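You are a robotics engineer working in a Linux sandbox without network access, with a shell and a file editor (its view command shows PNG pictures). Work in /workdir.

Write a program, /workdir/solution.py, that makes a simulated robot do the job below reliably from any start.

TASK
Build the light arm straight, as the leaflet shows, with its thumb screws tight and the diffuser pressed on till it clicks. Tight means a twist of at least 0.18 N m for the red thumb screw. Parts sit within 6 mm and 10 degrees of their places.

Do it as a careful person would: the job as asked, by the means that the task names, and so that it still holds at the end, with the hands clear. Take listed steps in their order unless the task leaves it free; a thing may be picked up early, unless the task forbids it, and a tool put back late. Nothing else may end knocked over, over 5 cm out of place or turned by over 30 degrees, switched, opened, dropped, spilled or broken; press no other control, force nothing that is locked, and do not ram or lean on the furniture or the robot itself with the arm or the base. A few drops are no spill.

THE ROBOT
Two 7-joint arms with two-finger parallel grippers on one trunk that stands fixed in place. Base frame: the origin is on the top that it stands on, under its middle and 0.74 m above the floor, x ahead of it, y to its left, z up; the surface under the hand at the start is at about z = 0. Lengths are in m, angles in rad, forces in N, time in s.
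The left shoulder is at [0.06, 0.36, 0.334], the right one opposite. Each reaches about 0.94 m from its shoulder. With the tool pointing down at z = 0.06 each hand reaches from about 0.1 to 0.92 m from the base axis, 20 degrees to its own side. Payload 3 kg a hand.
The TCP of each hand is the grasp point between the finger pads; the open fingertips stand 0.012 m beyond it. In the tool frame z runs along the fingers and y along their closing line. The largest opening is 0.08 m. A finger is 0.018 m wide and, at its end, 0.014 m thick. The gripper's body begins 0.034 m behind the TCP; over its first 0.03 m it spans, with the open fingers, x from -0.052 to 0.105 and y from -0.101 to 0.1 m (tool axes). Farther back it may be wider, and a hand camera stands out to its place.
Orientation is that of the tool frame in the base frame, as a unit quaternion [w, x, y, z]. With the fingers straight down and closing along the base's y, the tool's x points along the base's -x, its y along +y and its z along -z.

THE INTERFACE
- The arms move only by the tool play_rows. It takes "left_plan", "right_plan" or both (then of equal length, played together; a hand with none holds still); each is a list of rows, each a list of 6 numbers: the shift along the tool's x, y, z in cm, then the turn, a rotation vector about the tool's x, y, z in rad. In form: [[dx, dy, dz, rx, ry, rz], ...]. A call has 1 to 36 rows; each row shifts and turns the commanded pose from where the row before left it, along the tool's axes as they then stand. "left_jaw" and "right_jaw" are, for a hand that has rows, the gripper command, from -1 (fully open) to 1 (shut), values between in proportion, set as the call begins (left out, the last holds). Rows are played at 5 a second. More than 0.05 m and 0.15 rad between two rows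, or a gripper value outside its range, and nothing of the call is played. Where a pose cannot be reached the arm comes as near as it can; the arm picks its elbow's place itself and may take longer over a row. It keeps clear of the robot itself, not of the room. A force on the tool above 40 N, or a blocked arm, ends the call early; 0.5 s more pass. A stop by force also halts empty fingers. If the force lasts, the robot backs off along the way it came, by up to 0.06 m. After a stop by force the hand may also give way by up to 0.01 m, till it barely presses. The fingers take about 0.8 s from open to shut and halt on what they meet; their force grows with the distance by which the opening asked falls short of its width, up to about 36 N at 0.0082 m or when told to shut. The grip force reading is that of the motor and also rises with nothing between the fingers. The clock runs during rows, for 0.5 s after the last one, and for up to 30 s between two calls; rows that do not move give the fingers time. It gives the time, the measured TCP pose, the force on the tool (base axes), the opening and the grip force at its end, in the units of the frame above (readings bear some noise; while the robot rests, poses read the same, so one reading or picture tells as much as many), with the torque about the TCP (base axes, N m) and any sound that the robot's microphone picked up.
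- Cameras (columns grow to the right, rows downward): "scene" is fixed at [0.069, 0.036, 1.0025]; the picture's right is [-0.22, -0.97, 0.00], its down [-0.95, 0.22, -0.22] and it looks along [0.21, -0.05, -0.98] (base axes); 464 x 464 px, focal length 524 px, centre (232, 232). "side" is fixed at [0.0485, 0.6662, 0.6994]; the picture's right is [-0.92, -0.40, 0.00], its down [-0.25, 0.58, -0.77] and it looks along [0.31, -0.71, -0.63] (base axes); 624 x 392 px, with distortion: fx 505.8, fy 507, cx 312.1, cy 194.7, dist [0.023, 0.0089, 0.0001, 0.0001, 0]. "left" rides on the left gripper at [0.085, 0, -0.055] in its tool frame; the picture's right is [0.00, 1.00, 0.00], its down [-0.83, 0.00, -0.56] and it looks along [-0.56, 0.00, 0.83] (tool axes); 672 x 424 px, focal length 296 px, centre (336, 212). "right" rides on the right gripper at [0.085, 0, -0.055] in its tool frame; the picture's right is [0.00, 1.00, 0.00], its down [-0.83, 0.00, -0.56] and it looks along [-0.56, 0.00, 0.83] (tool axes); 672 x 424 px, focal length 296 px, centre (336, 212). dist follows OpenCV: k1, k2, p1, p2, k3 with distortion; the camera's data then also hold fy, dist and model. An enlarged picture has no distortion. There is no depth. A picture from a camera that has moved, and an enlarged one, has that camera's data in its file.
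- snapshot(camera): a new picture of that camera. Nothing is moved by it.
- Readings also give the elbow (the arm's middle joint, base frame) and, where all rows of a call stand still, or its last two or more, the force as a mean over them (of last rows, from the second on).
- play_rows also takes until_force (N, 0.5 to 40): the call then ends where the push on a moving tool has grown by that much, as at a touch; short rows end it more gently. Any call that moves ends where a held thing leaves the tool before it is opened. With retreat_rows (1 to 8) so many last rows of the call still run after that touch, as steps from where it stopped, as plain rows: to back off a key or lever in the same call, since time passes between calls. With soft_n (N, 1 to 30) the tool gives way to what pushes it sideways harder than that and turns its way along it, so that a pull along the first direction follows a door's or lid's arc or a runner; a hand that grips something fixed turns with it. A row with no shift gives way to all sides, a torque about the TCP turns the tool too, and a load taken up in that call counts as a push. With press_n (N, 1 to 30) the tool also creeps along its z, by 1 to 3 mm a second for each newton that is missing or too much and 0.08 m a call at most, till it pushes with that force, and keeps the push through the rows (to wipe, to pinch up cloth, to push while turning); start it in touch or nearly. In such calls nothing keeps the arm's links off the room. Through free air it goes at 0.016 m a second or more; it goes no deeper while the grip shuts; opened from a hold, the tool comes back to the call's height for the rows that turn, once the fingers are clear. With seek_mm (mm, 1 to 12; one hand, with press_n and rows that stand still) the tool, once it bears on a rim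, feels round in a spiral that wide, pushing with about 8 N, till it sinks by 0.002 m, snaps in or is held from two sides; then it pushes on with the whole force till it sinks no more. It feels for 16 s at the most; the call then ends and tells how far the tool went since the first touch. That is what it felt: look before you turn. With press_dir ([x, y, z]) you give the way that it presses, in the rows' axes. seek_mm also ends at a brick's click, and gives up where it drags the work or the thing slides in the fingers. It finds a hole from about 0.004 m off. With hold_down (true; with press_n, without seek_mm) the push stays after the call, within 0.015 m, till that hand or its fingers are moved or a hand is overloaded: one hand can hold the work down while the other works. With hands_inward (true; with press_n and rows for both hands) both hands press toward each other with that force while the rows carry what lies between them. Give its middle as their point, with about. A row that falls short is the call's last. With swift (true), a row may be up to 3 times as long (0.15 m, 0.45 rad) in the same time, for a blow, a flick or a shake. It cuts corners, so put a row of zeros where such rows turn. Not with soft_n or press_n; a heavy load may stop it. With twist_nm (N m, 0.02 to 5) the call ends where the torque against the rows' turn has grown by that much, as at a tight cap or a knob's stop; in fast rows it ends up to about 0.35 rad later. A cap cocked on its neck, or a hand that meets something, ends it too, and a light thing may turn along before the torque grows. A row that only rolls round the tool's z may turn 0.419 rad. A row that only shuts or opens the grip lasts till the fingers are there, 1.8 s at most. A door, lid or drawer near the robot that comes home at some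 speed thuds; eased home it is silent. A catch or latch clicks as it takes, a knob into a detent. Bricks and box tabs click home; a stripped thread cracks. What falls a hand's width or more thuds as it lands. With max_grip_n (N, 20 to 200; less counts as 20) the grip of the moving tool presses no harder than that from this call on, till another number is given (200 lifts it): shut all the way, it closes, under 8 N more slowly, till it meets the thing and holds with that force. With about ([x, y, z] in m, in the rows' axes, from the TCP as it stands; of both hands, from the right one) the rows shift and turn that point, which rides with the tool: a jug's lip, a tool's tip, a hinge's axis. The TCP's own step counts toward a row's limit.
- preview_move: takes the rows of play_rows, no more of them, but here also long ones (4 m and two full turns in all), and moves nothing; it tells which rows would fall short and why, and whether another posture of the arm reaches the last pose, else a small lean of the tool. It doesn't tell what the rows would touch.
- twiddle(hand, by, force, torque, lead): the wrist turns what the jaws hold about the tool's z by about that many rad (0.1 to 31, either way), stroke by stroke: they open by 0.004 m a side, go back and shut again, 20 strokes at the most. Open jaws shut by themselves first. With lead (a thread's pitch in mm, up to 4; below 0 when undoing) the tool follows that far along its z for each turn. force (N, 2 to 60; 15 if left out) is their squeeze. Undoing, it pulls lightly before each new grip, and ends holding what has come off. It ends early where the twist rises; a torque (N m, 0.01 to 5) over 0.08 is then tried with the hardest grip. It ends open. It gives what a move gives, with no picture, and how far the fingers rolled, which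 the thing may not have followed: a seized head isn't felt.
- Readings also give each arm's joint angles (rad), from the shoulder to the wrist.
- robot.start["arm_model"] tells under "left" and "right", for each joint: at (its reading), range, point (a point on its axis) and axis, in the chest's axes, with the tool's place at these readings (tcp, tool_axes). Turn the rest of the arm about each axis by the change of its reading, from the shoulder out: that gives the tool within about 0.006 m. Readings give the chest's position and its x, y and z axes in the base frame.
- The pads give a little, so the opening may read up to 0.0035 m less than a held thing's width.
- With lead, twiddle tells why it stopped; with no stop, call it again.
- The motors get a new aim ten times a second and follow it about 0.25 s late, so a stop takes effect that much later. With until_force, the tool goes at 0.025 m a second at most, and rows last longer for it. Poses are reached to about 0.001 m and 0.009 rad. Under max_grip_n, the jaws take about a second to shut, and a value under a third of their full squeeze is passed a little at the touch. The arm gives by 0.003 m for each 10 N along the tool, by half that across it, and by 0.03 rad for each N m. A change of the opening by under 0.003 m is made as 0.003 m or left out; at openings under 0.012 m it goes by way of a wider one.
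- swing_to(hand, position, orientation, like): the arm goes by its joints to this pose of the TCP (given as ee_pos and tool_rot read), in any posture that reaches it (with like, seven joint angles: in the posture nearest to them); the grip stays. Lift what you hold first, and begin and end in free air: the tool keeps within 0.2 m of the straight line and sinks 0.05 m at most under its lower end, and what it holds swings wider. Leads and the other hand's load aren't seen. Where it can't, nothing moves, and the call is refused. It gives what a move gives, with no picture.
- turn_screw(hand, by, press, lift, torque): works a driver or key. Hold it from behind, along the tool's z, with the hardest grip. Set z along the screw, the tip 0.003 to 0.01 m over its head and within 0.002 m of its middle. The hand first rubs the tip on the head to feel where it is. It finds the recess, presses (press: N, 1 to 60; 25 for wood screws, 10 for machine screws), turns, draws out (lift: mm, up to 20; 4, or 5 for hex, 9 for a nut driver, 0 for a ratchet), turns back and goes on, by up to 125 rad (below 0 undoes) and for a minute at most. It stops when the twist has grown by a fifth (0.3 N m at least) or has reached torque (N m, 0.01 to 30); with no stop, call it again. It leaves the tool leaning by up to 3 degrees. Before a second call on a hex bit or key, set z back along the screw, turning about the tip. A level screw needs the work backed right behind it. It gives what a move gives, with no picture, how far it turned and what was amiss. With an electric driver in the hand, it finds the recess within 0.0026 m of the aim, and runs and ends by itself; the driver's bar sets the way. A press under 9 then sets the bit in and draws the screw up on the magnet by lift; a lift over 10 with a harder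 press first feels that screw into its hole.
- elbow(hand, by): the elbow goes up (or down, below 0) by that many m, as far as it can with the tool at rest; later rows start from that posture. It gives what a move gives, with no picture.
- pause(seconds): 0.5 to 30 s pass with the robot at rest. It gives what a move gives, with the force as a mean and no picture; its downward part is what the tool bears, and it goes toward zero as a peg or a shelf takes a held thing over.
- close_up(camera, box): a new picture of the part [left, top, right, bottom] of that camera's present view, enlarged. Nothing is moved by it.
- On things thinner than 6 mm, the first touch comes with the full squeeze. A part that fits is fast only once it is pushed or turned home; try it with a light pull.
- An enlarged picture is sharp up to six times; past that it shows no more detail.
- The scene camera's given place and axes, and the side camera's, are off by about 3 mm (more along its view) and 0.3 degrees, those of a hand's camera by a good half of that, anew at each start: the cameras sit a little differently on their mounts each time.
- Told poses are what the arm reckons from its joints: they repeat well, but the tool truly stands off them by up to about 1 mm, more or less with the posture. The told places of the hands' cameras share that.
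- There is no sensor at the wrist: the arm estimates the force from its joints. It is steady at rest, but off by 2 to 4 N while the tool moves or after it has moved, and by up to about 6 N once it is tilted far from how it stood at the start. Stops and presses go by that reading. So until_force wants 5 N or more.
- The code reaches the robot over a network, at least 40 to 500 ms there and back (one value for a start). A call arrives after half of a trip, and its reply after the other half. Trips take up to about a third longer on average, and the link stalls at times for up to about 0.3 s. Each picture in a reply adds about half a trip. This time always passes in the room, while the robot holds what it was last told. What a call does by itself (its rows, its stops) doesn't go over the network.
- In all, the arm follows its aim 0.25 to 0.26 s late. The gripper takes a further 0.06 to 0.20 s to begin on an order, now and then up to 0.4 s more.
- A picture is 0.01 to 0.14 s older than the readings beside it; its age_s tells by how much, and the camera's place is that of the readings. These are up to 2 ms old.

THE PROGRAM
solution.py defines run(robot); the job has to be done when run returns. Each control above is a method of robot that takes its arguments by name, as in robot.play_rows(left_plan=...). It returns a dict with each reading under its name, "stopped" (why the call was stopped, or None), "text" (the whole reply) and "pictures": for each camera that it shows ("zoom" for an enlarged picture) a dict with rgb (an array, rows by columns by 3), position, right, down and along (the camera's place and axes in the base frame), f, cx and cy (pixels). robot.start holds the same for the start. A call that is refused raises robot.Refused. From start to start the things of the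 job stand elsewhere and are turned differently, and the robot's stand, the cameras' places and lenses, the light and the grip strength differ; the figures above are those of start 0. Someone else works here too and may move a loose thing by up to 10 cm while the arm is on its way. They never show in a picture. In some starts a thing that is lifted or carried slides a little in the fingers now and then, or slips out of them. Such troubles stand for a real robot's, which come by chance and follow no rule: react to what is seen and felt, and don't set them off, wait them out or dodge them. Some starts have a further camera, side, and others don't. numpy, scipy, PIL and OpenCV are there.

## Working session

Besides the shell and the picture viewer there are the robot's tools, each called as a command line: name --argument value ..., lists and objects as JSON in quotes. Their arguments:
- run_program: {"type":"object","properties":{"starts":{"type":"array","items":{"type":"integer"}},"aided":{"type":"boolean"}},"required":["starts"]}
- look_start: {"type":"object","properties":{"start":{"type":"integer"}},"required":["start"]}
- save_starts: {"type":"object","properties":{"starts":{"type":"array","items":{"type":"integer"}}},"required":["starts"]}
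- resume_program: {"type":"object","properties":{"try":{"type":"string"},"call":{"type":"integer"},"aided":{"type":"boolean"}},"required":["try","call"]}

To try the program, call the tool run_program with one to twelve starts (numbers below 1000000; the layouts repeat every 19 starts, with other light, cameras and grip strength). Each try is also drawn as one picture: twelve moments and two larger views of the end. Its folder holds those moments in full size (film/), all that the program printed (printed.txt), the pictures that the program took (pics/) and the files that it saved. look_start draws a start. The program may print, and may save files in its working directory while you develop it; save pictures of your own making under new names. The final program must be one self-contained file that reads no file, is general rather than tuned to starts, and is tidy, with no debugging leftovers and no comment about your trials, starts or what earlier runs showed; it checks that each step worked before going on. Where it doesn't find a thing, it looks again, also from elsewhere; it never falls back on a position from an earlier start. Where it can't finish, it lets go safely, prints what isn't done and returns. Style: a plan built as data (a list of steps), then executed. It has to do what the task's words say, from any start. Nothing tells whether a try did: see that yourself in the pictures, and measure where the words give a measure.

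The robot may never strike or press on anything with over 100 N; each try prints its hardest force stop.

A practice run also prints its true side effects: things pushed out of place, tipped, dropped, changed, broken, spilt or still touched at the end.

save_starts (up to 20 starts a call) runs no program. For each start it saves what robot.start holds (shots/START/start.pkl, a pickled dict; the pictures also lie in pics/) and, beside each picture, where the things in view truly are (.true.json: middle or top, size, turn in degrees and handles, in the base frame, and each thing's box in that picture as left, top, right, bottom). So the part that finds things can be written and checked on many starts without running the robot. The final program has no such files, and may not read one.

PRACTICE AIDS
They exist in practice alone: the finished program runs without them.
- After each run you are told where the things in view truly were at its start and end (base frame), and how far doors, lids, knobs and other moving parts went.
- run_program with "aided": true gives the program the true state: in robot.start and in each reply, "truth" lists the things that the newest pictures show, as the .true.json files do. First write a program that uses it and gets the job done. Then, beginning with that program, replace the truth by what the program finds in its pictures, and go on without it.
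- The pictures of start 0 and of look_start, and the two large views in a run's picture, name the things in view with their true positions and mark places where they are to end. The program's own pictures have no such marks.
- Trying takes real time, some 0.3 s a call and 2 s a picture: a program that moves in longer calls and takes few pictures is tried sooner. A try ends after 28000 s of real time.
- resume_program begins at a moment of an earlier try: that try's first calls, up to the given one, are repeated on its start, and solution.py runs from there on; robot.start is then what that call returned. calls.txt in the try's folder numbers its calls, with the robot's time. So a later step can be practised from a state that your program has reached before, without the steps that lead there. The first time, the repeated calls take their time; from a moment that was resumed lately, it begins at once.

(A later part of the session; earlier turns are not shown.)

```bash
cd /workdir; ps aux | grep fake.py | grep -v grep; cat /tmp/bash_jobs.1000/1bf5461f8502/rc; cat tmp/fa.txt tmp/fb.txt; for i in 8 11 18 12 16 17; do echo "--- $i"; ls -la --time-style=full-iso tmp/fk$i/log.txt; grep "=====\|PICKING" tmp/fk$i/log.txt | tail -5 | cut -c1-200; done
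```

```text
Trying to stand the first thumb screw in its joint: no grip is found that brings the red thumb screw to its place
Trying to stand the third thumb screw in its joint: no grip is found that brings the red thumb screw to its place
layout 8 sim 1307 s, cpu 359 s, 155 views
   long blue arm [39.95 -0.01  0.07] yaw -0.00 up [-0.002  0.     1.   ]
   short gold arm [105.85  -0.02   0.03] yaw -0.01 up [-0.001 -0.001  1.   ]
   video lamp [171.81  -0.     0.01] yaw -0.01 up [0. 0. 1.]
   red thumb screw [131.79  -0.02  45.5 ] yaw -0.07 up [-0.  0.  1.]
   red thumb screw [-0.1   0.03 45.5 ] yaw -75.03 up [-0.     0.001  1.   ]
   red thumb screw [79.76  0.02 45.5 ] yaw 164.95 up [-0.001  0.     1.   ]
   white diffuser [171.78  -0.03  14.29] yaw -18.76 up [-0.  0.  1.]
Trying to stand the first thumb screw in its joint: no grip is found that brings the red thumb screw to its place
Trying to stand the third thumb screw in its joint: no grip is found that brings the red thumb screw to its place
layout 11 sim 1359 s, cpu 327 s, 163 views
   long blue arm [39.96 -0.    0.07] yaw -0.01 up [-0.002  0.     1.   ]
   short gold arm [105.97  -0.02   0.02] yaw -0.01 up [ 0.001 -0.     1.   ]
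   video lamp [171.91  -0.03   0.02] yaw -0.02 up [-0.001 -0.     1.   ]
   red thumb screw [-0.07  0.03 45.5 ] yaw 135.04 up [-0. -0.  1.]
   red thumb screw [79.86  0.01 45.5 ] yaw 0.01 up [-0.  0.  1.]
   red thumb screw [131.88  -0.    45.5 ] yaw 119.96 up [-0.  0.  1.]
   white diffuser [171.9   -0.04  14.4 ] yaw 93.72 up [-0.  0.  1.]
layout 12 sim 1045 s, cpu 90 s, 119 views
   long blue arm [40.07 -0.01  0.04] yaw -0.01 up [ 0.001 -0.     1.   ]
   short gold arm [105.9   -0.01   0.04] yaw -0.01 up [-0.001 -0.     1.   ]
   video lamp [171.88  -0.01   0.01] yaw -0.01 up [-0. -0.  1.]
   red thumb screw [79.82  0.03 45.5 ] yaw 164.89 up [-0.001  0.     1.   ]
   red thumb screw [-0.05 -0.   45.5 ] yaw 165.01 up [-0.  0.  1.]
   red thumb screw [131.78  -0.02  45.5 ] yaw -105.05 up [-0.    -0.001  1.   ]
   white diffuser [171.87  -0.03  14.32] yaw -112.52 up [-0.  0.  1.]
Trying to stand the second thumb screw in its joint: no grip is found that brings the red thumb screw to its place
Trying to stand the third thumb screw in its joint: no grip is found that brings the red thumb screw to its place
Trying to stand the third thumb screw in its joint: no grip is found that brings the red thumb screw to its place
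Trying to stand the third thumb screw in its joint: no grip is found that brings the red thumb screw to its place
layout 16 sim 1729 s, cpu 608 s, 215 views
   long blue arm [39.97 -0.02  0.07] yaw -0.02 up [-0.001  0.     1.   ]
   short gold arm [105.81  -0.05   0.04] yaw -0.03 up [-0.001 -0.     1.   ]
   video lamp [171.78  -0.07   0.01] yaw -0.03 up [0. 0. 1.]
   red thumb screw [79.75 -0.04 45.5 ] yaw -179.94 up [-0.001  0.     1.   ]
   red thumb screw [ 0.05  0.02 45.5 ] yaw -0.08 up [0. 0. 1.]
   red thumb screw [131.68  -0.07  45.5 ] yaw -179.96 up [-0.001  0.     1.   ]
   white diffuser [171.77  -0.09  14.32] yaw -15.05 up [0.    0.001 1.   ]
--- 8
-rw-r--r-- 1 agent agent 99089 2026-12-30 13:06:38.833375680 +0000 tmp/fk8/log.txt
=====    video lamp [171.81  -0.     0.01] yaw -0.01 up [0. 0. 1.]
=====    red thumb screw [131.79  -0.02  45.5 ] yaw -0.07 up [-0.  0.  1.]
=====    red thumb screw [-0.1   0.03 45.5 ] yaw -75.03 up [-0.     0.001  1.   ]
=====    red thumb screw [79.76  0.02 45.5 ] yaw 164.95 up [-0.001  0.     1.   ]
=====    white diffuser [171.78  -0.03  14.29] yaw -18.76 up [-0.  0.  1.]
--- 11
-rw-r--r-- 1 agent agent 103848 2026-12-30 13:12:06.829389514 +0000 tmp/fk11/log.txt
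=====    video lamp [171.91  -0.03   0.02] yaw -0.02 up [-0.001 -0.     1.   ]
=====    red thumb screw [-0.07  0.03 45.5 ] yaw 135.04 up [-0. -0.  1.]
=====    red thumb screw [79.86  0.01 45.5 ] yaw 0.01 up [-0.  0.  1.]
=====    red thumb screw [131.88  -0.    45.5 ] yaw 119.96 up [-0.  0.  1.]
=====    white diffuser [171.9   -0.04  14.4 ] yaw 93.72 up [-0.  0.  1.]
--- 18
-rw-r--r-- 1 agent agent 67488 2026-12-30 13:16:53.217944077 +0000 tmp/fk18/log.txt
PICKING red thumb screw goal: left tool [221.7 -11.8  39.6] z [ 0. -0. -1.] y [ 0.71 -0.71  0.  ] lean 0 open 26 cost 0.37 | grasp [18.5  0.  -6. ] z [-1. -0.  0.] w 12.0 [19.9s cpu]
PICKING red thumb screw goal: left tool [221.6 -11.9  39.6] z [ 0. -0. -1.] y [ 0.71 -0.71  0.  ] lean 0 open 26 cost 0.37 | grasp [18.5 -0.  -6. ] z [-1.  0.  0.] w 12.0 [20.5s cpu]
PICKING red thumb screw goal: left tool [221.7 -11.8  39.6] z [ 0. -0. -1.] y [ 0.71 -0.71  0.  ] lean 0 open 26 cost 0.37 | grasp [18.5  0.  -6. ] z [-1. -0.  0.] w 12.0 [23.3s cpu]
PICKING red thumb screw goal: left tool [221.8 -11.7  39.6] z [ 0. -0. -1.] y [ 0.71 -0.71  0.  ] lean 0 open 26 cost 0.37 | grasp [18.5 -0.  -6. ] z [-1.  0.  0.] w 12.0 [23.4s cpu]
===== Trying to stand the second thumb screw in its joint: no grip is found that brings the red thumb screw to its place
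--- 12
-rw-r--r-- 1 agent agent 69577 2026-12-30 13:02:09.693364328 +0000 tmp/fk12/log.txt
=====    video lamp [171.88  -0.01   0.01] yaw -0.01 up [-0. -0.  1.]
=====    red thumb screw [79.82  0.03 45.5 ] yaw 164.89 up [-0.001  0.     1.   ]
=====    red thumb screw [-0.05 -0.   45.5 ] yaw 165.01 up [-0.  0.  1.]
=====    red thumb screw [131.78  -0.02  45.5 ] yaw -105.05 up [-0.    -0.001  1.   ]
=====    white diffuser [171.87  -0.03  14.32] yaw -112.52 up [-0.  0.  1.]
--- 16
-rw-r--r-- 1 agent agent 147285 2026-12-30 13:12:17.897389981 +0000 tmp/fk16/log.txt
=====    video lamp [171.78  -0.07   0.01] yaw -0.03 up [0. 0. 1.]
=====    red thumb screw [79.75 -0.04 45.5 ] yaw -179.94 up [-0.001  0.     1.   ]
=====    red thumb screw [ 0.05  0.02 45.5 ] yaw -0.08 up [0. 0. 1.]
=====    red thumb screw [131.68  -0.07  45.5 ] yaw -179.96 up [-0.001  0.     1.   ]
=====    white diffuser [171.77  -0.09  14.32] yaw -15.05 up [0.    0.001 1.   ]
--- 17
-rw-r--r-- 1 agent agent 72635 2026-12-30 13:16:52.473401562 +0000 tmp/fk17/log.txt
PICKING red thumb screw goal: right tool [254.    1.   25.1] z [ 0. -0. -1.] y [-0.71 -0.71  0.  ] lean 0 open 24 cost 0.38 | grasp [  4.   0. -24.] z [-1. -0. -0.] w 10.0 [27.5s cpu]
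PICKING red thumb screw goal: right tool [255.    1.6  25.1] z [ 0. -0. -1.] y [-1. -0. -0.] lean 0 open 24 cost 0.38 | grasp [  4.  -0. -24.] z [-1.  0. -0.] w 10.0 [27.9s cpu]
PICKING red thumb screw goal: right tool [255.1   1.6  25.1] z [ 0. -0. -1.] y [-1. -0. -0.] lean 0 open 24 cost 0.38 | grasp [  4.  -0. -24.] z [-1.  0. -0.] w 10.0 [30.9s cpu]
PICKING red thumb screw goal: right tool [255.1   1.6  25.1] z [ 0. -0. -1.] y [-1. -0. -0.] lean 0 open 24 cost 0.38 | grasp [  2.8  -2.8 -24. ] z [-0.71  0.71 -0.  ] w 10.0 [33.1s cpu]
===== Trying to stand the second thumb screw in its joint: no grip is found that brings the red thumb screw to its placecat: /tmp/bash_jobs.1000/1bf5461f8502/rc: No such file or directory
```

```bash
cd /workdir; kill -- -$(cat /tmp/bash_jobs.1000/1bf5461f8502/pid) 2>/dev/null; ps aux | grep -E "fake|python" | head; wc -l src/*.py; ls
```

```text
agent     3655  0.0  0.0   4320  2628 ?        S    13:24   0:00 grep -E fake|python
   241 src/arms.py
    80 src/base.py
    84 src/debug.py
    16 src/e1.py
    33 src/e2.py
    18 src/e3.py
    38 src/e4.py
     9 src/e5.py
    41 src/e6.py
    27 src/e7.py
    49 src/e8.py
    23 src/e9.py
   224 src/eyes.py
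   239 src/grasps.py
    11 src/head.py
   409 src/job.py
   143 src/kin.py
   253 src/shapes.py
    15 src/sw.py
   263 src/vision.py
   115 src/world.py
  2331 total
b2.py
bundle.py
dev.py
fake.py
lg.sh
mk.sh
mont.py
pics
runs
shots
solution.py
src
start0
sv.py
t1.py
t2.py
t3.py
t4.py
tmp
```

```bash
cd /workdir; cat src/grasps.py
```

```text
# ---------------------------------------------------------------- grasps
MOST_LEAN = 0.8
LEAST_SPREAD = 1.53
WIDE, NARROW = 14 * MM, 7 * MM
STEP_BACK = pose([0, 0, -0.06])
DETOUR = {"direct": 0.0, "hand over": 1.5, "set aside": 5.0}


@dataclass(eq=False)
class Grasp:
    """The tool's pose in the frame of a thing that it holds, and the width between the pads."""
    tool: np.ndarray
    width: float
    cost: float = 0.0


@dataclass
class Visit:
    """A pose for a hand close to the table, with the opening that it has room for."""
    hand: str
    tool: np.ndarray
    opening: float
    cost: float
    grasp: Grasp


@dataclass
class Goal:
    """The poses at which a thing may be put, and how far the tool may lean there."""
    poses: list
    lean: float


def lean_of(tool):
    return np.arccos(np.clip(-tool[2, 2], -1, 1))


def strain(grasp, tool):
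    return grasp.cost + 2 * lean_of(tool) ** 2


def way_up(tool):
    """The steepest way that runs along the pads' faces."""
    return unit(UP - tool[:3, 1] * tool[2, 1])


def above(tool):
    return moved(tool, way_up(tool) * max(HOVER - tool[2, 3], 0) / way_up(tool)[2])


def carried(tool, thing, before):
    """A tool pose that was meant for a thing as it lay before, for the thing as it lies now."""
    now = frame(thing.T[:3, 3], thing.T[:3, 2], before[:3, 0]) if thing.kind in (SCREW, DIFFUSER) else thing.T
    return now @ inv(before) @ tool


def spun(T, count=12):
    return [T @ turn(z=k * 2 * np.pi / count) for k in range(count)]


def pinches(kind, up):
    """Where a thing can be pinched: middle (mm), closing line, width (mm), how far past the TCP the middle lies (mm), cost."""
    level = np.arctan2(up[1], up[0]) + np.pi / 2
    all_round = [np.array([np.cos(a), np.sin(a), 0]) for a in level + np.arange(6) * np.pi / 6]
    if kind is SCREW:
        for across in all_round if abs(up[2]) > 0.9 else all_round[:1]:
            yield (0, 0, -6), across, 24.4, (7, 3, 9.5), 0
            for z in (-24, -26, -22):
                yield (0, 0, z), across, 10, (4, 6, 8), 0.1 * abs(z + 24)
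        yield (0, 0, -6), UP, 12, (18.5,), 0
    elif kind is DIFFUSER:
        for across in all_round:
            yield (0, 0, 5.6), across, 48, (8.2, 6.5, 10.5), 0
    elif kind is LAMP:
        for a in np.radians([0, -25, 25, -50, 50]):
            yield (0, 0, 7), np.array([np.sin(a), np.cos(a), 0]), 46, (7.3, 9.5), 0.3 * abs(a)
        yield (-36, 0, 12.5), np.array([0, 1, 0]), 16, (6, 9), 0.6
    else:
        for x in np.array([0, -0.5, 0.5, -1, 1]) * (kind.fork / MM - 18):
            yield (x, 0, 8.75), np.array([0, 1, 0]), 15.4, (6, 8.5), 0.015 * abs(x)
            yield (x, 0, 8.75), UP, 17.5, (7, 9), 0.015 * abs(x)


def grasps(kind, up, least_spread=0.0, most_spread=MOST_LEAN):
    """The grasps on a thing that come at it within these angles of a direction in its frame."""
    for middle, closing, width, depths, cost in pinches(kind, up):
        first = -UP if abs(closing[2]) < 0.5 else unit(up[2] * UP - up + 1e-6)
        for angle in np.radians(np.arange(0, 360, 10)):
            z = rot(closing * angle) @ first
            if least_spread <= np.arccos(np.clip(-z @ up, -1, 1)) <= most_spread:
                for side in (1, -1):
                    for rank, depth in enumerate(depths):
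                        tool = frame((np.array(middle) - depth * z) * MM, z, np.cross(side * closing, z))
                        knob_hidden = kind is SCREW and tool[2, 0] < -0.5 and middle[2] < -KNOB / MM
                        yield Grasp(tool, width * MM, cost + 0.15 * rank + 0.8 * knob_hidden)


def clears_itself(kind, grasp):
    return hand_distance(grasp.tool, grasp.width + 4 * MM, kind.points) > 1.4 * MM


def hands_fit(a, b):
    """Whether two hands have room to hold a thing with these grasps at once."""
    return all(hand_distance(one.tool, one.width + spare, hand_points(other.tool, other.width + spare)) > 2 * MM
               and hand_distance(one.tool, one.width, apply(other.tool, BODY_POINTS)) > 8 * MM
               for one, other in ((a, b), (b, a)) for spare in (0, WIDE))


class Planner:
    """Works out how to take, pass on and put down things."""

    def __init__(self, arms, world):
        self.arms, self.world = arms, world

    def room(self, tool, opening, without):
        """How near the hand comes to the ground, and to other things, on its way down to this pose."""
        world = self.world
        others = np.vstack([thing.points for thing in world.things(without) if thing not in self.arms.held.values()])
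        P = hand_points(tool, opening)
        ground = (P[:, 2] - world.ground(P, 2 * MM)).min()
        least = min(world.leaflet.distance(P).min() - 2 * MM, world.mounts.distance(P).min() - 4 * MM)
        for height in (0, 8 * MM, 16 * MM, 28 * MM, 40 * MM):
            if min(ground, least) > 0:
                least = min(least, hand_distance(moved(tool, height * way_up(tool)), opening, others))
        return ground, least

    def visits(self, hands, tool, grasp, thing):
        """The ways in which these hands can come to a pose from above."""
        for spare, cost in ((WIDE, 0), (NARROW, 0.4)):
            ground, least = self.room(tool, grasp.width + spare, [thing])
            if ground > 1.2 * MM and least > (4 if cost == 0 else 1.5) * MM:
                cost += strain(grasp, tool) + (2 * MM / least) ** 2 + (1 * MM / ground) ** 2
                return [Visit(hand, tool, grasp.width + spare, cost + 0.5 * found[1] + self.arms.whim(), grasp) for hand in hands
                        if (found := self.arms.postures(hand, [above(tool), tool], alone=True))]
        return []

    def placing(self, hands, thing, grasp, goal, enough=7):
        """The best way to bring a thing that is held so to its goal, or None."""
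        found = []
        for tool in sorted((T @ grasp.tool for T in goal.poses), key=lambda tool: tool[0, 0]):
            if lean_of(tool) <= goal.lean and len(found) < enough:
                found += self.visits(hands, tool, grasp, thing)
        return min(found, key=lambda visit: visit.cost, default=None)

    def taking_over(self, giver, thing, grasp, goal):
        """The grasp with which the other hand can take a held thing over and bring it to its goal, or None."""
        up = goal.poses[0][2, :3]
        options = [other for other in grasps(thing.kind, -grasp.tool[:3, 2], LEAST_SPREAD, np.pi)
                   if -other.tool[:3, 2] @ up >= np.cos(goal.lean) and abs(other.tool[:3, 1] @ grasp.tool[:3, 1]) > 0.95]
        for other in sorted(options, key=lambda other: other.cost + 3 * np.arccos(min(1, -other.tool[:3, 2] @ up))):
            if (hands_fit(grasp, other) and clears_itself(thing.kind, other)
                    and self.placing([OTHER[giver]], thing, other, goal, 1)):
                return other
        return None

    def onward(self, visit, thing, goal, route):
        """What it costs to go on from a pick by this route, or None."""
        if route == "direct":
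            place = self.placing([visit.hand], thing, visit.grasp, goal, 2)
            return place and place.cost
        if route == "hand over":
            other = self.taking_over(visit.hand, thing, visit.grasp, goal)
            return other and 0.5 + other.cost + 3 * lean_of(goal.poses[0] @ other.tool)
        return 0.5

    def picking(self, thing, goal):
        """The best way to pick a thing up, in view of what is to become of it; or None."""
        up, options = thing.T[2, :3], []
        for grasp in grasps(thing.kind, up):
            slope = np.arcsin(grasp.tool[:3, 1] @ up)
            for righted in (0, slope / 2, slope) if thing.kind is SCREW and 0.1 < abs(slope) < 0.4 else (0,):
                options.append((Grasp(grasp.tool, grasp.width, grasp.cost + 4 * abs(righted)),
                                thing.T @ grasp.tool @ turn(x=righted)))
        options.sort(key=lambda option: strain(*option))
        best, least, visits = None, np.inf, {}
        for route, detour in DETOUR.items() if goal else [("set aside", 0)]:
            rated = 0
            for grasp, tool in options:
                if strain(grasp, tool) + detour + 0.9 > least or rated >= 12:
                    break
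                lean = goal and lean_of(goal.poses[0] @ grasp.tool)
                if route == "direct" and lean > goal.lean or route == "hand over" and lean < LEAST_SPREAD - goal.lean:
                    continue
                if grasp not in visits:
                    free = clears_itself(thing.kind, grasp) and hand_distance(tool, grasp.width + WIDE, thing.points) > MM
                    visits[grasp] = self.visits(HANDS, tool, grasp, thing) if free else []
                for visit in visits[grasp]:
                    if (rest := self.onward(visit, thing, goal, route)) is not None:
                        rated += 1
                        if visit.cost + detour + rest < least:
                            best, least = visit, visit.cost + detour + rest
        return best

    def meeting(self, giver, grasp, other):
        """Poses for the giving hand at which the other one can take over, best first."""
        a, b = grasp.tool[:3, 2], other.tool[:3, 2]
        downs = [down for side in (1, -1) if (down := side * unit(np.cross(grasp.tool[:3, 1], a - b))) @ (a + b) > -0.5]
        headings = (np.pi / 2 if giver == "left" else -np.pi / 2) + np.radians([0, -25, 25, -50, 50])
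        options = []
        for down, height, heading, bias in product(downs, (0.15, 0.22), headings, (0, -0.3, 0.3)):
            between = frame((grasp.tool[:3, 3] + other.tool[:3, 3]) / 2, down, a - b)
            T = tool_down([self.world.board.middle[0], 0, height], heading) @ turn(y=bias) @ inv(between)
            give, take = T @ grasp.tool, T @ other.tool
            first = self.arms.postures(giver, [give], alone=True)
            second = first and self.arms.postures(OTHER[giver], [take @ STEP_BACK, take], other=first[0][0])
            if second:
                options.append((first[1] + second[1] + 10 * height + self.arms.whim(), give))
        return [give for _, give in sorted(options, key=lambda option: option[0])]

    def free_places(self, thing):
        """Places on even ground, away from other things, from the leaflet and from where the light arm grows."""
        world, radius = self.world, thing.kind.radius
        P = np.mgrid[0.18:0.46:0.015, -0.33:0.33:0.015, 0:1].reshape(3, -1).T
        line = apply(world.board.T, np.linspace([0, 0, 0], [0.23, 0, 0], 24))
        others = np.vstack([other.points[::5] for other in world.things([thing])])
        free = np.minimum(cKDTree(others[:, :2]).query(P[:, :2])[0], cKDTree(line[:, :2]).query(P[:, :2])[0] - 0.025) - radius
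        good = (np.abs(world.inside_board(P)) > radius + 4 * MM) & (world.leaflet.distance(P) > 0.12) & (free > 0.012)
        merit = np.minimum(free, 0.05) - 0.07 * np.linalg.norm(P - [0.29, 0, 0], axis=1)
        P[:, 2] = world.ground(P)
        places = []
        for p in P[good][np.argsort(-merit[good])]:
            if all(np.linalg.norm(p - q) > 0.04 for q in places):
                places.append(p)
        return places

    def setting_aside(self, hand, thing, grasp):
        """How to put a held thing on a free place, lying as it will by itself if the hand allows that; or None."""
        up, ups = -grasp.tool[:3, 2], thing.kind.ups
        if thing.kind is SCREW:
            ups = apply(turn(z=np.arctan2(up[1], up[0])), ups)
        nearest = max(ups, key=lambda axis: axis @ up)
        for axis in [nearest] * bool(nearest @ up > np.cos(MOST_LEAN)) + [up]:
            for place in self.free_places(thing)[:6]:
                poses = [thing.kind.lying(axis, yaw, place) for yaw in np.arange(8) * np.pi / 4]
                if visit := self.placing([hand], thing, grasp, Goal(poses, MOST_LEAN), 8):
                    return visit
        return None
```

```bash
cd /workdir; cat src/job.py
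```

```text
# ---------------------------------------------------------------- handling
def need(condition, complaint, kind=Trouble):
    if not condition:
        raise kind(complaint)


class Handler:
    """Picks things up, passes them on and puts them down."""

    def __init__(self, robot):
        self.world = World()
        self.arms = Arms(robot, self.world)
        self.eyes = Eyes(robot, self.arms, self.world)
        self.planner = Planner(self.arms, self.world)

    def holder_of(self, thing):
        return next((hand for hand in HANDS if self.arms.held[hand] is thing), None)

    def present_grasp(self, hand):
        return Grasp(inv(self.arms.hold[hand]), self.arms.opening(hand) + 0.5 * MM)

    @contextmanager
    def over(self, hand, tool, roll=0.15):
        """Brings the hand above a pose, and lifts it again whatever happens there."""
        self.arms.use(hand)
        need(self.arms.go(hand, [above(tool), tool], roll), f"the {hand} arm finds no way there")
        try:
            yield
        finally:
            self.arms.line(hand, above(self.arms.aim[hand]), step=0.012)

    def approach(self, hand, tool, slack=0.7 * MM):
        """Moves carefully to a pose where nothing should be in the way."""
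        need(not self.arms.line(hand, tool, until_force=10), f"the {hand} hand met something")
        self.arms.settle(hand, tool, slack=slack)

    def lower(self, hand, tool, force):
        """Moves down to a pose or to a touch, and tells how far above the pose the tool ended."""
        self.arms.line(hand, tool, step=0.004, until_force=force)
        return self.arms.tool(hand)[2, 3] - tool[2, 3]

    def grip(self, hand, thing, grasp):
        arms, opening = self.arms, self.arms.opening(hand)
        arms.jaws(hand, 0, max_grip_n=20 if thing.kind is DIFFUSER else 200)
        if not -4 * MM < arms.opening(hand) - grasp.width < 2 * MM:
            arms.jaws(hand, opening)
            raise Trouble(f"the {hand} hand did not get hold of the {thing.kind.name}")
        thing.T = arms.tool(hand) @ inv(grasp.tool)
        arms.take(hand, thing)

    def release(self, hand, opening):
        self.arms.take(hand, None)
        self.arms.jaws(hand, opening)

    def pick(self, thing, goal):
        """Picks a thing up, unless a last look or a neighbour in the way calls for a new plan."""
        near = [other for other in self.world.loose if thing.distance(other.points).min() < 0.04]
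        if not all(other.inspected for other in near):
            self.eyes.inspect(thing)
        visit = self.planner.picking(thing, goal)
        if visit is None:
            others = [other for other in near if other is not thing]
            need(others and goal, f"no hand can get at the {thing.kind.name}")
            return self.set_aside(min(others, key=lambda other: thing.distance(other.points).min()))
        hand, before = visit.hand, thing.T
        with self.over(hand, visit.tool):
            self.arms.jaws(hand, visit.opening)
            need(self.eyes.refit(hand, thing, tilt=(0.05, 0.05, 0.1)) or self.eyes.recognise(hand, thing),
                 f"the {thing.kind.name} is no longer where it was")
            tool = carried(visit.tool, thing, before)
            if not within(gap(tool, visit.tool), 2.5 * MM, 0.1):
                return
            self.arms.line(hand, above(tool))
            self.approach(hand, tool)
            self.grip(hand, thing, Grasp(inv(thing.T) @ carried(before @ visit.grasp.tool, thing, before), visit.grasp.width))
            thing.inspected = False
        need(self.eyes.see_held(hand), f"the {thing.kind.name} sits badly in the {hand} hand")

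    def put(self, visit):
        hand = visit.hand
        thing = self.arms.held[hand]
        with self.over(hand, visit.tool):
            before = thing.T
            seen = self.eyes.see_held(hand)
            tool = visit.tool @ inv(self.arms.tool(hand)) @ inv(carried(np.eye(4), thing, before)) @ self.arms.tool(hand)
            self.arms.line(hand, above(tool))
            short = self.lower(hand, moved(tool, -0.7 * MM * UP), 8)
            need(short < (5 if seen else 25) * MM, f"something lies where the {thing.kind.name} should go")
            self.release(hand, visit.opening)

    def put_aside(self, hand):
        visit = self.planner.setting_aside(hand, self.arms.held[hand], self.present_grasp(hand))
        need(visit, f"there is no free place for the {self.arms.held[hand].kind.name}")
        self.put(visit)

    def set_aside(self, thing):
        for _ in range(3):
            self.pick(thing, None)
            if hand := self.holder_of(thing):
                return self.put_aside(hand)
        raise Trouble(f"the {thing.kind.name} can't be made out")

    def hand_over(self, giver, goal):
        arms, taker, thing = self.arms, OTHER[giver], self.arms.held[giver]
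        other = self.planner.taking_over(giver, thing, self.present_grasp(giver), goal)
        arms.use(giver)
        meetings = self.planner.meeting(giver, self.present_grasp(giver), other)
        if not any(arms.go(giver, [give]) for give in meetings[:3]):
            return self.put_aside(giver)
        need(self.eyes.see_held(giver), f"the {thing.kind.name} sits badly in the {giver} hand")
        other = self.planner.taking_over(giver, thing, self.present_grasp(giver), goal)
        need(other, f"the {thing.kind.name} has slid in the {giver} hand")
        tool = thing.T @ other.tool
        arms.jaws(taker, other.width + WIDE)
        need(arms.go(taker, [tool @ STEP_BACK, tool]), f"the {taker} hand can't come to the {giver} one")
        leaving, way_out = taker, tool @ STEP_BACK
        try:
            for distance in (0.02, 0):
                before = thing.T
                need(self.eyes.see_offered(taker, thing), f"the {taker} hand does not see the {thing.kind.name}")
                tool = carried(tool, thing, before)
                self.approach(taker, tool @ pose([0, 0, -distance]))
            self.grip(taker, thing, Grasp(inv(thing.T) @ tool, other.width))
            leaving, way_out = giver, arms.aim[giver] @ STEP_BACK
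            self.release(giver, arms.opening(giver) + WIDE)
        finally:
            arms.line(leaving, way_out, step=0.012)
            arms.park(leaving)
        need(self.eyes.see_held(taker), f"the {thing.kind.name} sits badly in the {taker} hand")

    def fetch(self, thing, goal):
        """Gets a thing into a hand that can bring it to its goal, and tells how that hand does so."""
        for _ in range(10):
            hand = self.holder_of(thing)
            if hand is None:
                self.pick(thing, goal)
            elif visit := self.planner.placing([hand], thing, self.present_grasp(hand), goal):
                return visit
            elif self.planner.taking_over(hand, thing, self.present_grasp(hand), goal):
                self.hand_over(hand, goal)
            else:
                self.put_aside(hand)
        raise Trouble(f"no grip is found that brings the {thing.kind.name} to its place")

    def make_way(self, kind, poses, tools, opening):
        """Looks round, moves what is in the way of these poses of a part and of the hand, and returns the part to use."""
        world = self.world
        self.eyes.survey()
        line = apply(world.board.T, np.linspace([0, 0, 0], [0.22, 0, 0], 23))
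        parts = [thing for thing in world.loose if thing.kind is kind]
        need(parts, f"no {kind.name} is to be found")
        part = min(parts, key=lambda thing: thing.distance(line).min() - bool(self.holder_of(thing)))
        blockers = [thing for thing in world.loose if thing is not part and not self.holder_of(thing) and (
            any(Thing(kind, T).distance(thing.points).min() < 10 * MM for T in poses)
            or any(hand_distance(tool, opening, thing.points) < 5 * MM for tool in tools))]
        for hand in HANDS:
            if self.arms.held[hand] and (blockers or self.arms.held[hand] is not part):
                self.put_aside(hand)
        for thing in blockers:
            self.set_aside(thing)
        return part


# ---------------------------------------------------------------- the job
RUN_UP = 25 * MM
SLIDE_HEIGHT = 19 * MM
SCREW_ENTRY = 12 * MM
SHANK = 17 * MM
TORQUE, PITCH = 0.27, 0.8
DIFFUSER_SEAT = 14 * MM
CLICK_FORCE = 32
KNOB_GRASP = Grasp(tool_down([0, 0, 0.5 * MM], 0), 24.4 * MM)
SLIDER = "left"


def flat(T):
    return pose(T[:3, 3] * [1, 1, 0]) @ turn(z=yaw_of(T))


class Builder(Handler):
    """The steps of the job. Each one checks its own result."""

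    def links(self):
        return [thing for thing in self.world.built if thing.kind in (GRIP, BLUE, GOLD, LAMP)]

    def mount(self, thing):
        self.world.loose.remove(thing)
        self.world.built.append(thing)

    def seat(self, base, kind):
        """The pose of a part that is joined to this one and keeps the light arm straight."""
        joint = base.hole(base.kind.fork)[:3, 3] * [1, 1, 0] + BOARD_TOP * UP
        return frame(joint, UP, apply(self.world.board.T, [0.25, 0, 0]) - joint) @ pose([-kind.plug, 0, 0])

    def misfit(self, base, part):
        """How far a part's hinge hole and its heading are from where they should be."""
        seat = Thing(part.kind, self.seat(base, part.kind))
        return gap(flat(seat.hole(part.kind.plug)), flat(part.hole(part.kind.plug)))

    def steer(self, base, part, lead):
        """Slides the held part on the board till it lies in line, this far out of its seat."""
        arms, seat = self.arms, self.seat(base, part.kind)
        there = flat(seat @ pose([lead, 0, 0])) @ inv(flat(part.T)) @ arms.tool(SLIDER)
        tool = pose([*there[:2, 3], SLIDE_HEIGHT + BOARD_TOP], flat(there @ turn(y=np.pi))[:3, :3]) @ turn(y=np.pi)
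        if not arms.line(SLIDER, tool, step=0.003, until_force=15):
            arms.settle(SLIDER, tool, seat[:3, 0], 0.35 * MM)

    def get_ready(self):
        arms = self.arms
        for hand in HANDS:
            arms.shift(hand, max(0, PARKED[hand][2, 3] - arms.tool(hand)[2, 3]) * UP)
        for hand in HANDS:
            arms.park(hand)
        for hand in HANDS:
            self.eyes.calibrate(hand)
        self.eyes.measure_grip(self.eyes.find_board())

    def slide_in(self, kind):
        """Lays an arm or the lamp before the open joint, and slides its prongs in."""
        arms, eyes, base = self.arms, self.eyes, self.links()[-1]
        grasp = Grasp(tool_down([0, 0, SLIDE_HEIGHT], 0), (46 if kind is LAMP else 15.4) * MM)
        lane = [self.seat(base, kind) @ pose([x, 0, 0]) for x in (0, RUN_UP)]
        part = self.make_way(kind, lane, [T @ grasp.tool @ pose([0, 0, 5 * MM]) for T in lane], grasp.width + WIDE)
        if not self.holder_of(part):
            eyes.inspect(part)
        x, y, z = apply(inv(lane[0]), part.T[:3, 3])
        if not (-3 * MM < x < RUN_UP + 5 * MM and np.hypot(y, z) < 8 * MM and gap(part.T, lane[0])[1] < 0.2):
            self.put(self.fetch(part, Goal(lane[1:], MOST_LEAN)))
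        with self.over(SLIDER, moved(flat(part.T), BOARD_TOP * UP) @ grasp.tool):
            opening = grasp.width + (NARROW if kind is LAMP else WIDE)
            arms.jaws(SLIDER, opening)
            need(eyes.refit(SLIDER, part, 4 * MM, (0.004, 0.004, 0.1)), f"the {kind.name} does not lie before the joint")
            need(eyes.refit(SLIDER, base), f"the {base.kind.name} is not in its place")
            tool = moved(flat(part.T), BOARD_TOP * UP) @ grasp.tool
            arms.line(SLIDER, above(tool))
            self.approach(SLIDER, tool, 0.4 * MM)
            self.grip(SLIDER, part, grasp)
            try:
                self.join(base, part)
            finally:
                self.release(SLIDER, opening)
        part.inspected = False
        need(eyes.refit(SLIDER, part) and within(self.misfit(base, part), 1.2 * MM, 0.02),
             f"the {kind.name} does not sit right in its joint")
        self.mount(part)

    def join(self, base, part):
        eyes = self.eyes
        need(eyes.refit(SLIDER, part, 2 * MM), f"the {part.kind.name} sits badly in the hand")
        eyes.refit(SLIDER, base, 1 * MM, (0.002, 0.002, 0.005))
        lead = apply(inv(self.seat(base, part.kind)), part.T[:3, 3])[0]
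        self.steer(base, part, lead)
        for _ in range(4):
            self.steer(base, part, 0)
            eyes.refit(SLIDER, part, 2 * MM)
            if within(self.misfit(base, part), 0.6 * MM, 0.01):
                return
        if not within(self.misfit(base, part), 3 * MM, 0.2):
            self.steer(base, part, RUN_UP)
            raise Trouble(f"the {part.kind.name} does not slide into its joint")

    def standing(self, depth):
        """The pose of a screw whose tip is this deep in the last joint."""
        part = self.links()[-1]
        return pose(part.hole(part.kind.plug)[:3, 3] + (SCREW_LENGTH - depth) * UP)

    def check_joint(self, hand):
        base, part = self.links()[-2:]
        need(self.eyes.refit(hand, part), f"the {part.kind.name} is no longer in its joint", Undone)
        need(self.eyes.refit(hand, base), f"the {base.kind.name} is not in its place")
        need(within(self.misfit(base, part), 1.5 * MM, 0.03), f"the {part.kind.name} has shifted in its joint", Undone)

    def insert(self, kind):
        """Stands a thumb screw in the last joint."""
        arms, poses = self.arms, spun(self.standing(SCREW_ENTRY))
        screw = self.make_way(kind, [], [T @ KNOB_GRASP.tool for T in poses], KNOB_GRASP.width + WIDE)
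        visit = self.fetch(screw, Goal(poses, 0.26))
        hand = visit.hand

        def tool_for(depth):
            return frame(self.standing(depth)[:3, 3], UP, screw.T[:3, 0]) @ inv(arms.hold[hand])

        with self.over(hand, visit.tool):
            self.check_joint(hand)
            for aside in (0, 1.2 * MM, -1.2 * MM):
                for height in (15 * MM, 4 * MM):
                    need(self.eyes.see_held(hand), f"the {kind.name} sits badly in the {hand} hand")
                    self.approach(hand, tool_for(-height))
                self.eyes.refit(hand, self.links()[-1], 1.5 * MM)
                arms.settle(hand, tool_for(-4 * MM) @ pose([aside, 0, 0]), slack=0.35 * MM)
                if self.lower(hand, moved(arms.aim[hand], -(SCREW_ENTRY + 5 * MM) * UP), 7) < 4.5 * MM:
                    self.release(hand, visit.opening)
                    return self.mount(screw)
                arms.line(hand, tool_for(-15 * MM))
            raise Trouble(f"the {kind.name} does not go into the joint")

    def tighten(self, kind):
        """Turns the screw in the last joint till it is tight."""
        arms, screw, part = self.arms, self.world.built[-1], self.links()[-1]
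        visit = self.planner.placing(HANDS, screw, KNOB_GRASP, Goal(spun(self.standing(SCREW_ENTRY)), 0.1))
        need(visit, f"no hand can get at the {kind.name}")
        hand, reply = visit.hand, {}
        with self.over(hand, visit.tool, roll=0.8):
            arms.jaws(hand, KNOB_GRASP.width + WIDE, max_grip_n=200)
            need(self.eyes.refit(hand, part), f"the {part.kind.name} is not in its place")
            need(self.eyes.refit(hand, screw, 5 * MM, (0.03, 0.03, 0.3)), f"the {kind.name} is not in the joint", Undone)
            top = [*self.standing(0)[:2, 3], screw.T[2, 3] + KNOB_GRASP.tool[2, 3]]
            self.approach(hand, pose(top, visit.tool[:3, :3]))
            for _ in range(4):
                reply = arms.call("twiddle", hand=hand, by=20, torque=TORQUE, lead=PITCH)
                arms.aim[hand] = arms.tool(hand)
                if reply["stopped"]:
                    break
        need("torque" in (reply["stopped"] or ""), f"the {kind.name} does not get tight")
        screw.T = self.standing(SHANK)
        need(self.eyes.refit(hand, part) and self.eyes.refit(hand, screw, 5 * MM, (0.01, 0.01, 0.3))
             and screw.T[2, 3] - self.standing(SHANK)[2, 3] < 2.5 * MM, f"the {kind.name} is not down on the joint")

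    def cap(self, kind):
        """Sets the diffuser on the lamp."""
        arms, lamp = self.arms, self.links()[-1]
        poses = spun(lamp.T @ pose(DIFFUSER_SEAT * UP))
        diffuser = self.make_way(kind, poses[:1], [poses[0] @ tool_down([0, 0, 14 * MM], 0)], 48 * MM + WIDE)
        visit = self.fetch(diffuser, Goal(poses, 0.6))
        hand = visit.hand

        def tool_for(height):
            return frame(lamp.T[:3, 3] + (DIFFUSER_SEAT + height) * UP, UP, diffuser.T[:3, 0]) @ inv(arms.hold[hand])

        with self.over(hand, visit.tool):
            need(self.eyes.refit(hand, lamp), f"the {lamp.kind.name} is not in its place")
            need(self.eyes.see_held(hand), f"the {kind.name} sits badly in the {hand} hand")
            self.approach(hand, tool_for(10 * MM))
            self.lower(hand, moved(arms.aim[hand], -13 * MM * UP), 8)
            self.release(hand, visit.opening)
            self.mount(diffuser)

    def press(self, kind):
        """Presses the diffuser on till it clicks."""
        arms, diffuser, lamp = self.arms, self.world.built[-1], self.links()[-1]
        fingertips = Grasp(tool_down([0, 0, 28 * MM], 0), 0)
        visit = self.planner.placing(HANDS, diffuser, fingertips, Goal(spun(lamp.T @ pose(DIFFUSER_SEAT * UP)), 0.1))
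        need(visit, f"no hand can get at the {kind.name}")
        hand = visit.hand
        with self.over(hand, visit.tool):
            arms.jaws(hand, 0)
            need(self.eyes.refit(hand, diffuser, 3 * MM, (0.03, 0.03, 0.03)), f"the {kind.name} is not on the lamp", Undone)
            self.approach(hand, moved(visit.tool, 10 * MM * UP))
            self.lower(hand, moved(visit.tool, -15 * MM * UP), CLICK_FORCE)
        self.eyes.refit(hand, diffuser, 3 * MM, (0.03, 0.03, 0.03))

    def recover(self):
        """Makes ready for another try."""
        self.arms.restlessness += 0.5
        for thing in self.world.loose:
            thing.inspected = False

    def withdraw(self):
        """Puts down what is still held and takes the hands clear."""
        for hand in HANDS:
            if self.arms.held[hand]:
                self.put_aside(hand)
        for hand in HANDS:
            self.arms.park(hand)


PLAN = [
    ("find the board and the hand grip", Builder.get_ready),
    ("slide the long blue arm into the grip", Builder.slide_in, BLUE),
    ("stand the first thumb screw in its joint", Builder.insert, SCREW),
    ("tighten the first thumb screw", Builder.tighten, SCREW),
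    ("slide the short gold arm into the blue one", Builder.slide_in, GOLD),
    ("stand the second thumb screw in its joint", Builder.insert, SCREW),
    ("tighten the second thumb screw", Builder.tighten, SCREW),
    ("slide the lamp into the gold arm", Builder.slide_in, LAMP),
    ("stand the third thumb screw in its joint", Builder.insert, SCREW),
    ("tighten the third thumb screw", Builder.tighten, SCREW),
    ("set the diffuser on the lamp", Builder.cap, DIFFUSER),
    ("press the diffuser on till it clicks", Builder.press, DIFFUSER),
]
MOST_TRIES = 6


def run(robot):
    builder, done, tries = Builder(robot), 0, [0] * len(PLAN)
    while done < len(PLAN) and tries[done] < MOST_TRIES:
        words, action, *arguments = PLAN[done]
        try:
            action(builder, *arguments)
            print("Done:", words)
            done += 1
            builder.arms.restlessness = 0.0
        except (Trouble, robot.Refused) as trouble:
            print(f"Trying to {words}: {trouble}")
            tries[done] += 1
            if isinstance(trouble, Undone):
                builder.world.loose.append(builder.world.built.pop())
                done -= 1
            builder.recover()
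    for _ in range(3):
        try:
            builder.withdraw()
            break
        except (Trouble, robot.Refused) as trouble:
            print("Trying to take the hands clear:", trouble)
    for words, *_ in PLAN[done:]:
        print("Not done:", words)
```

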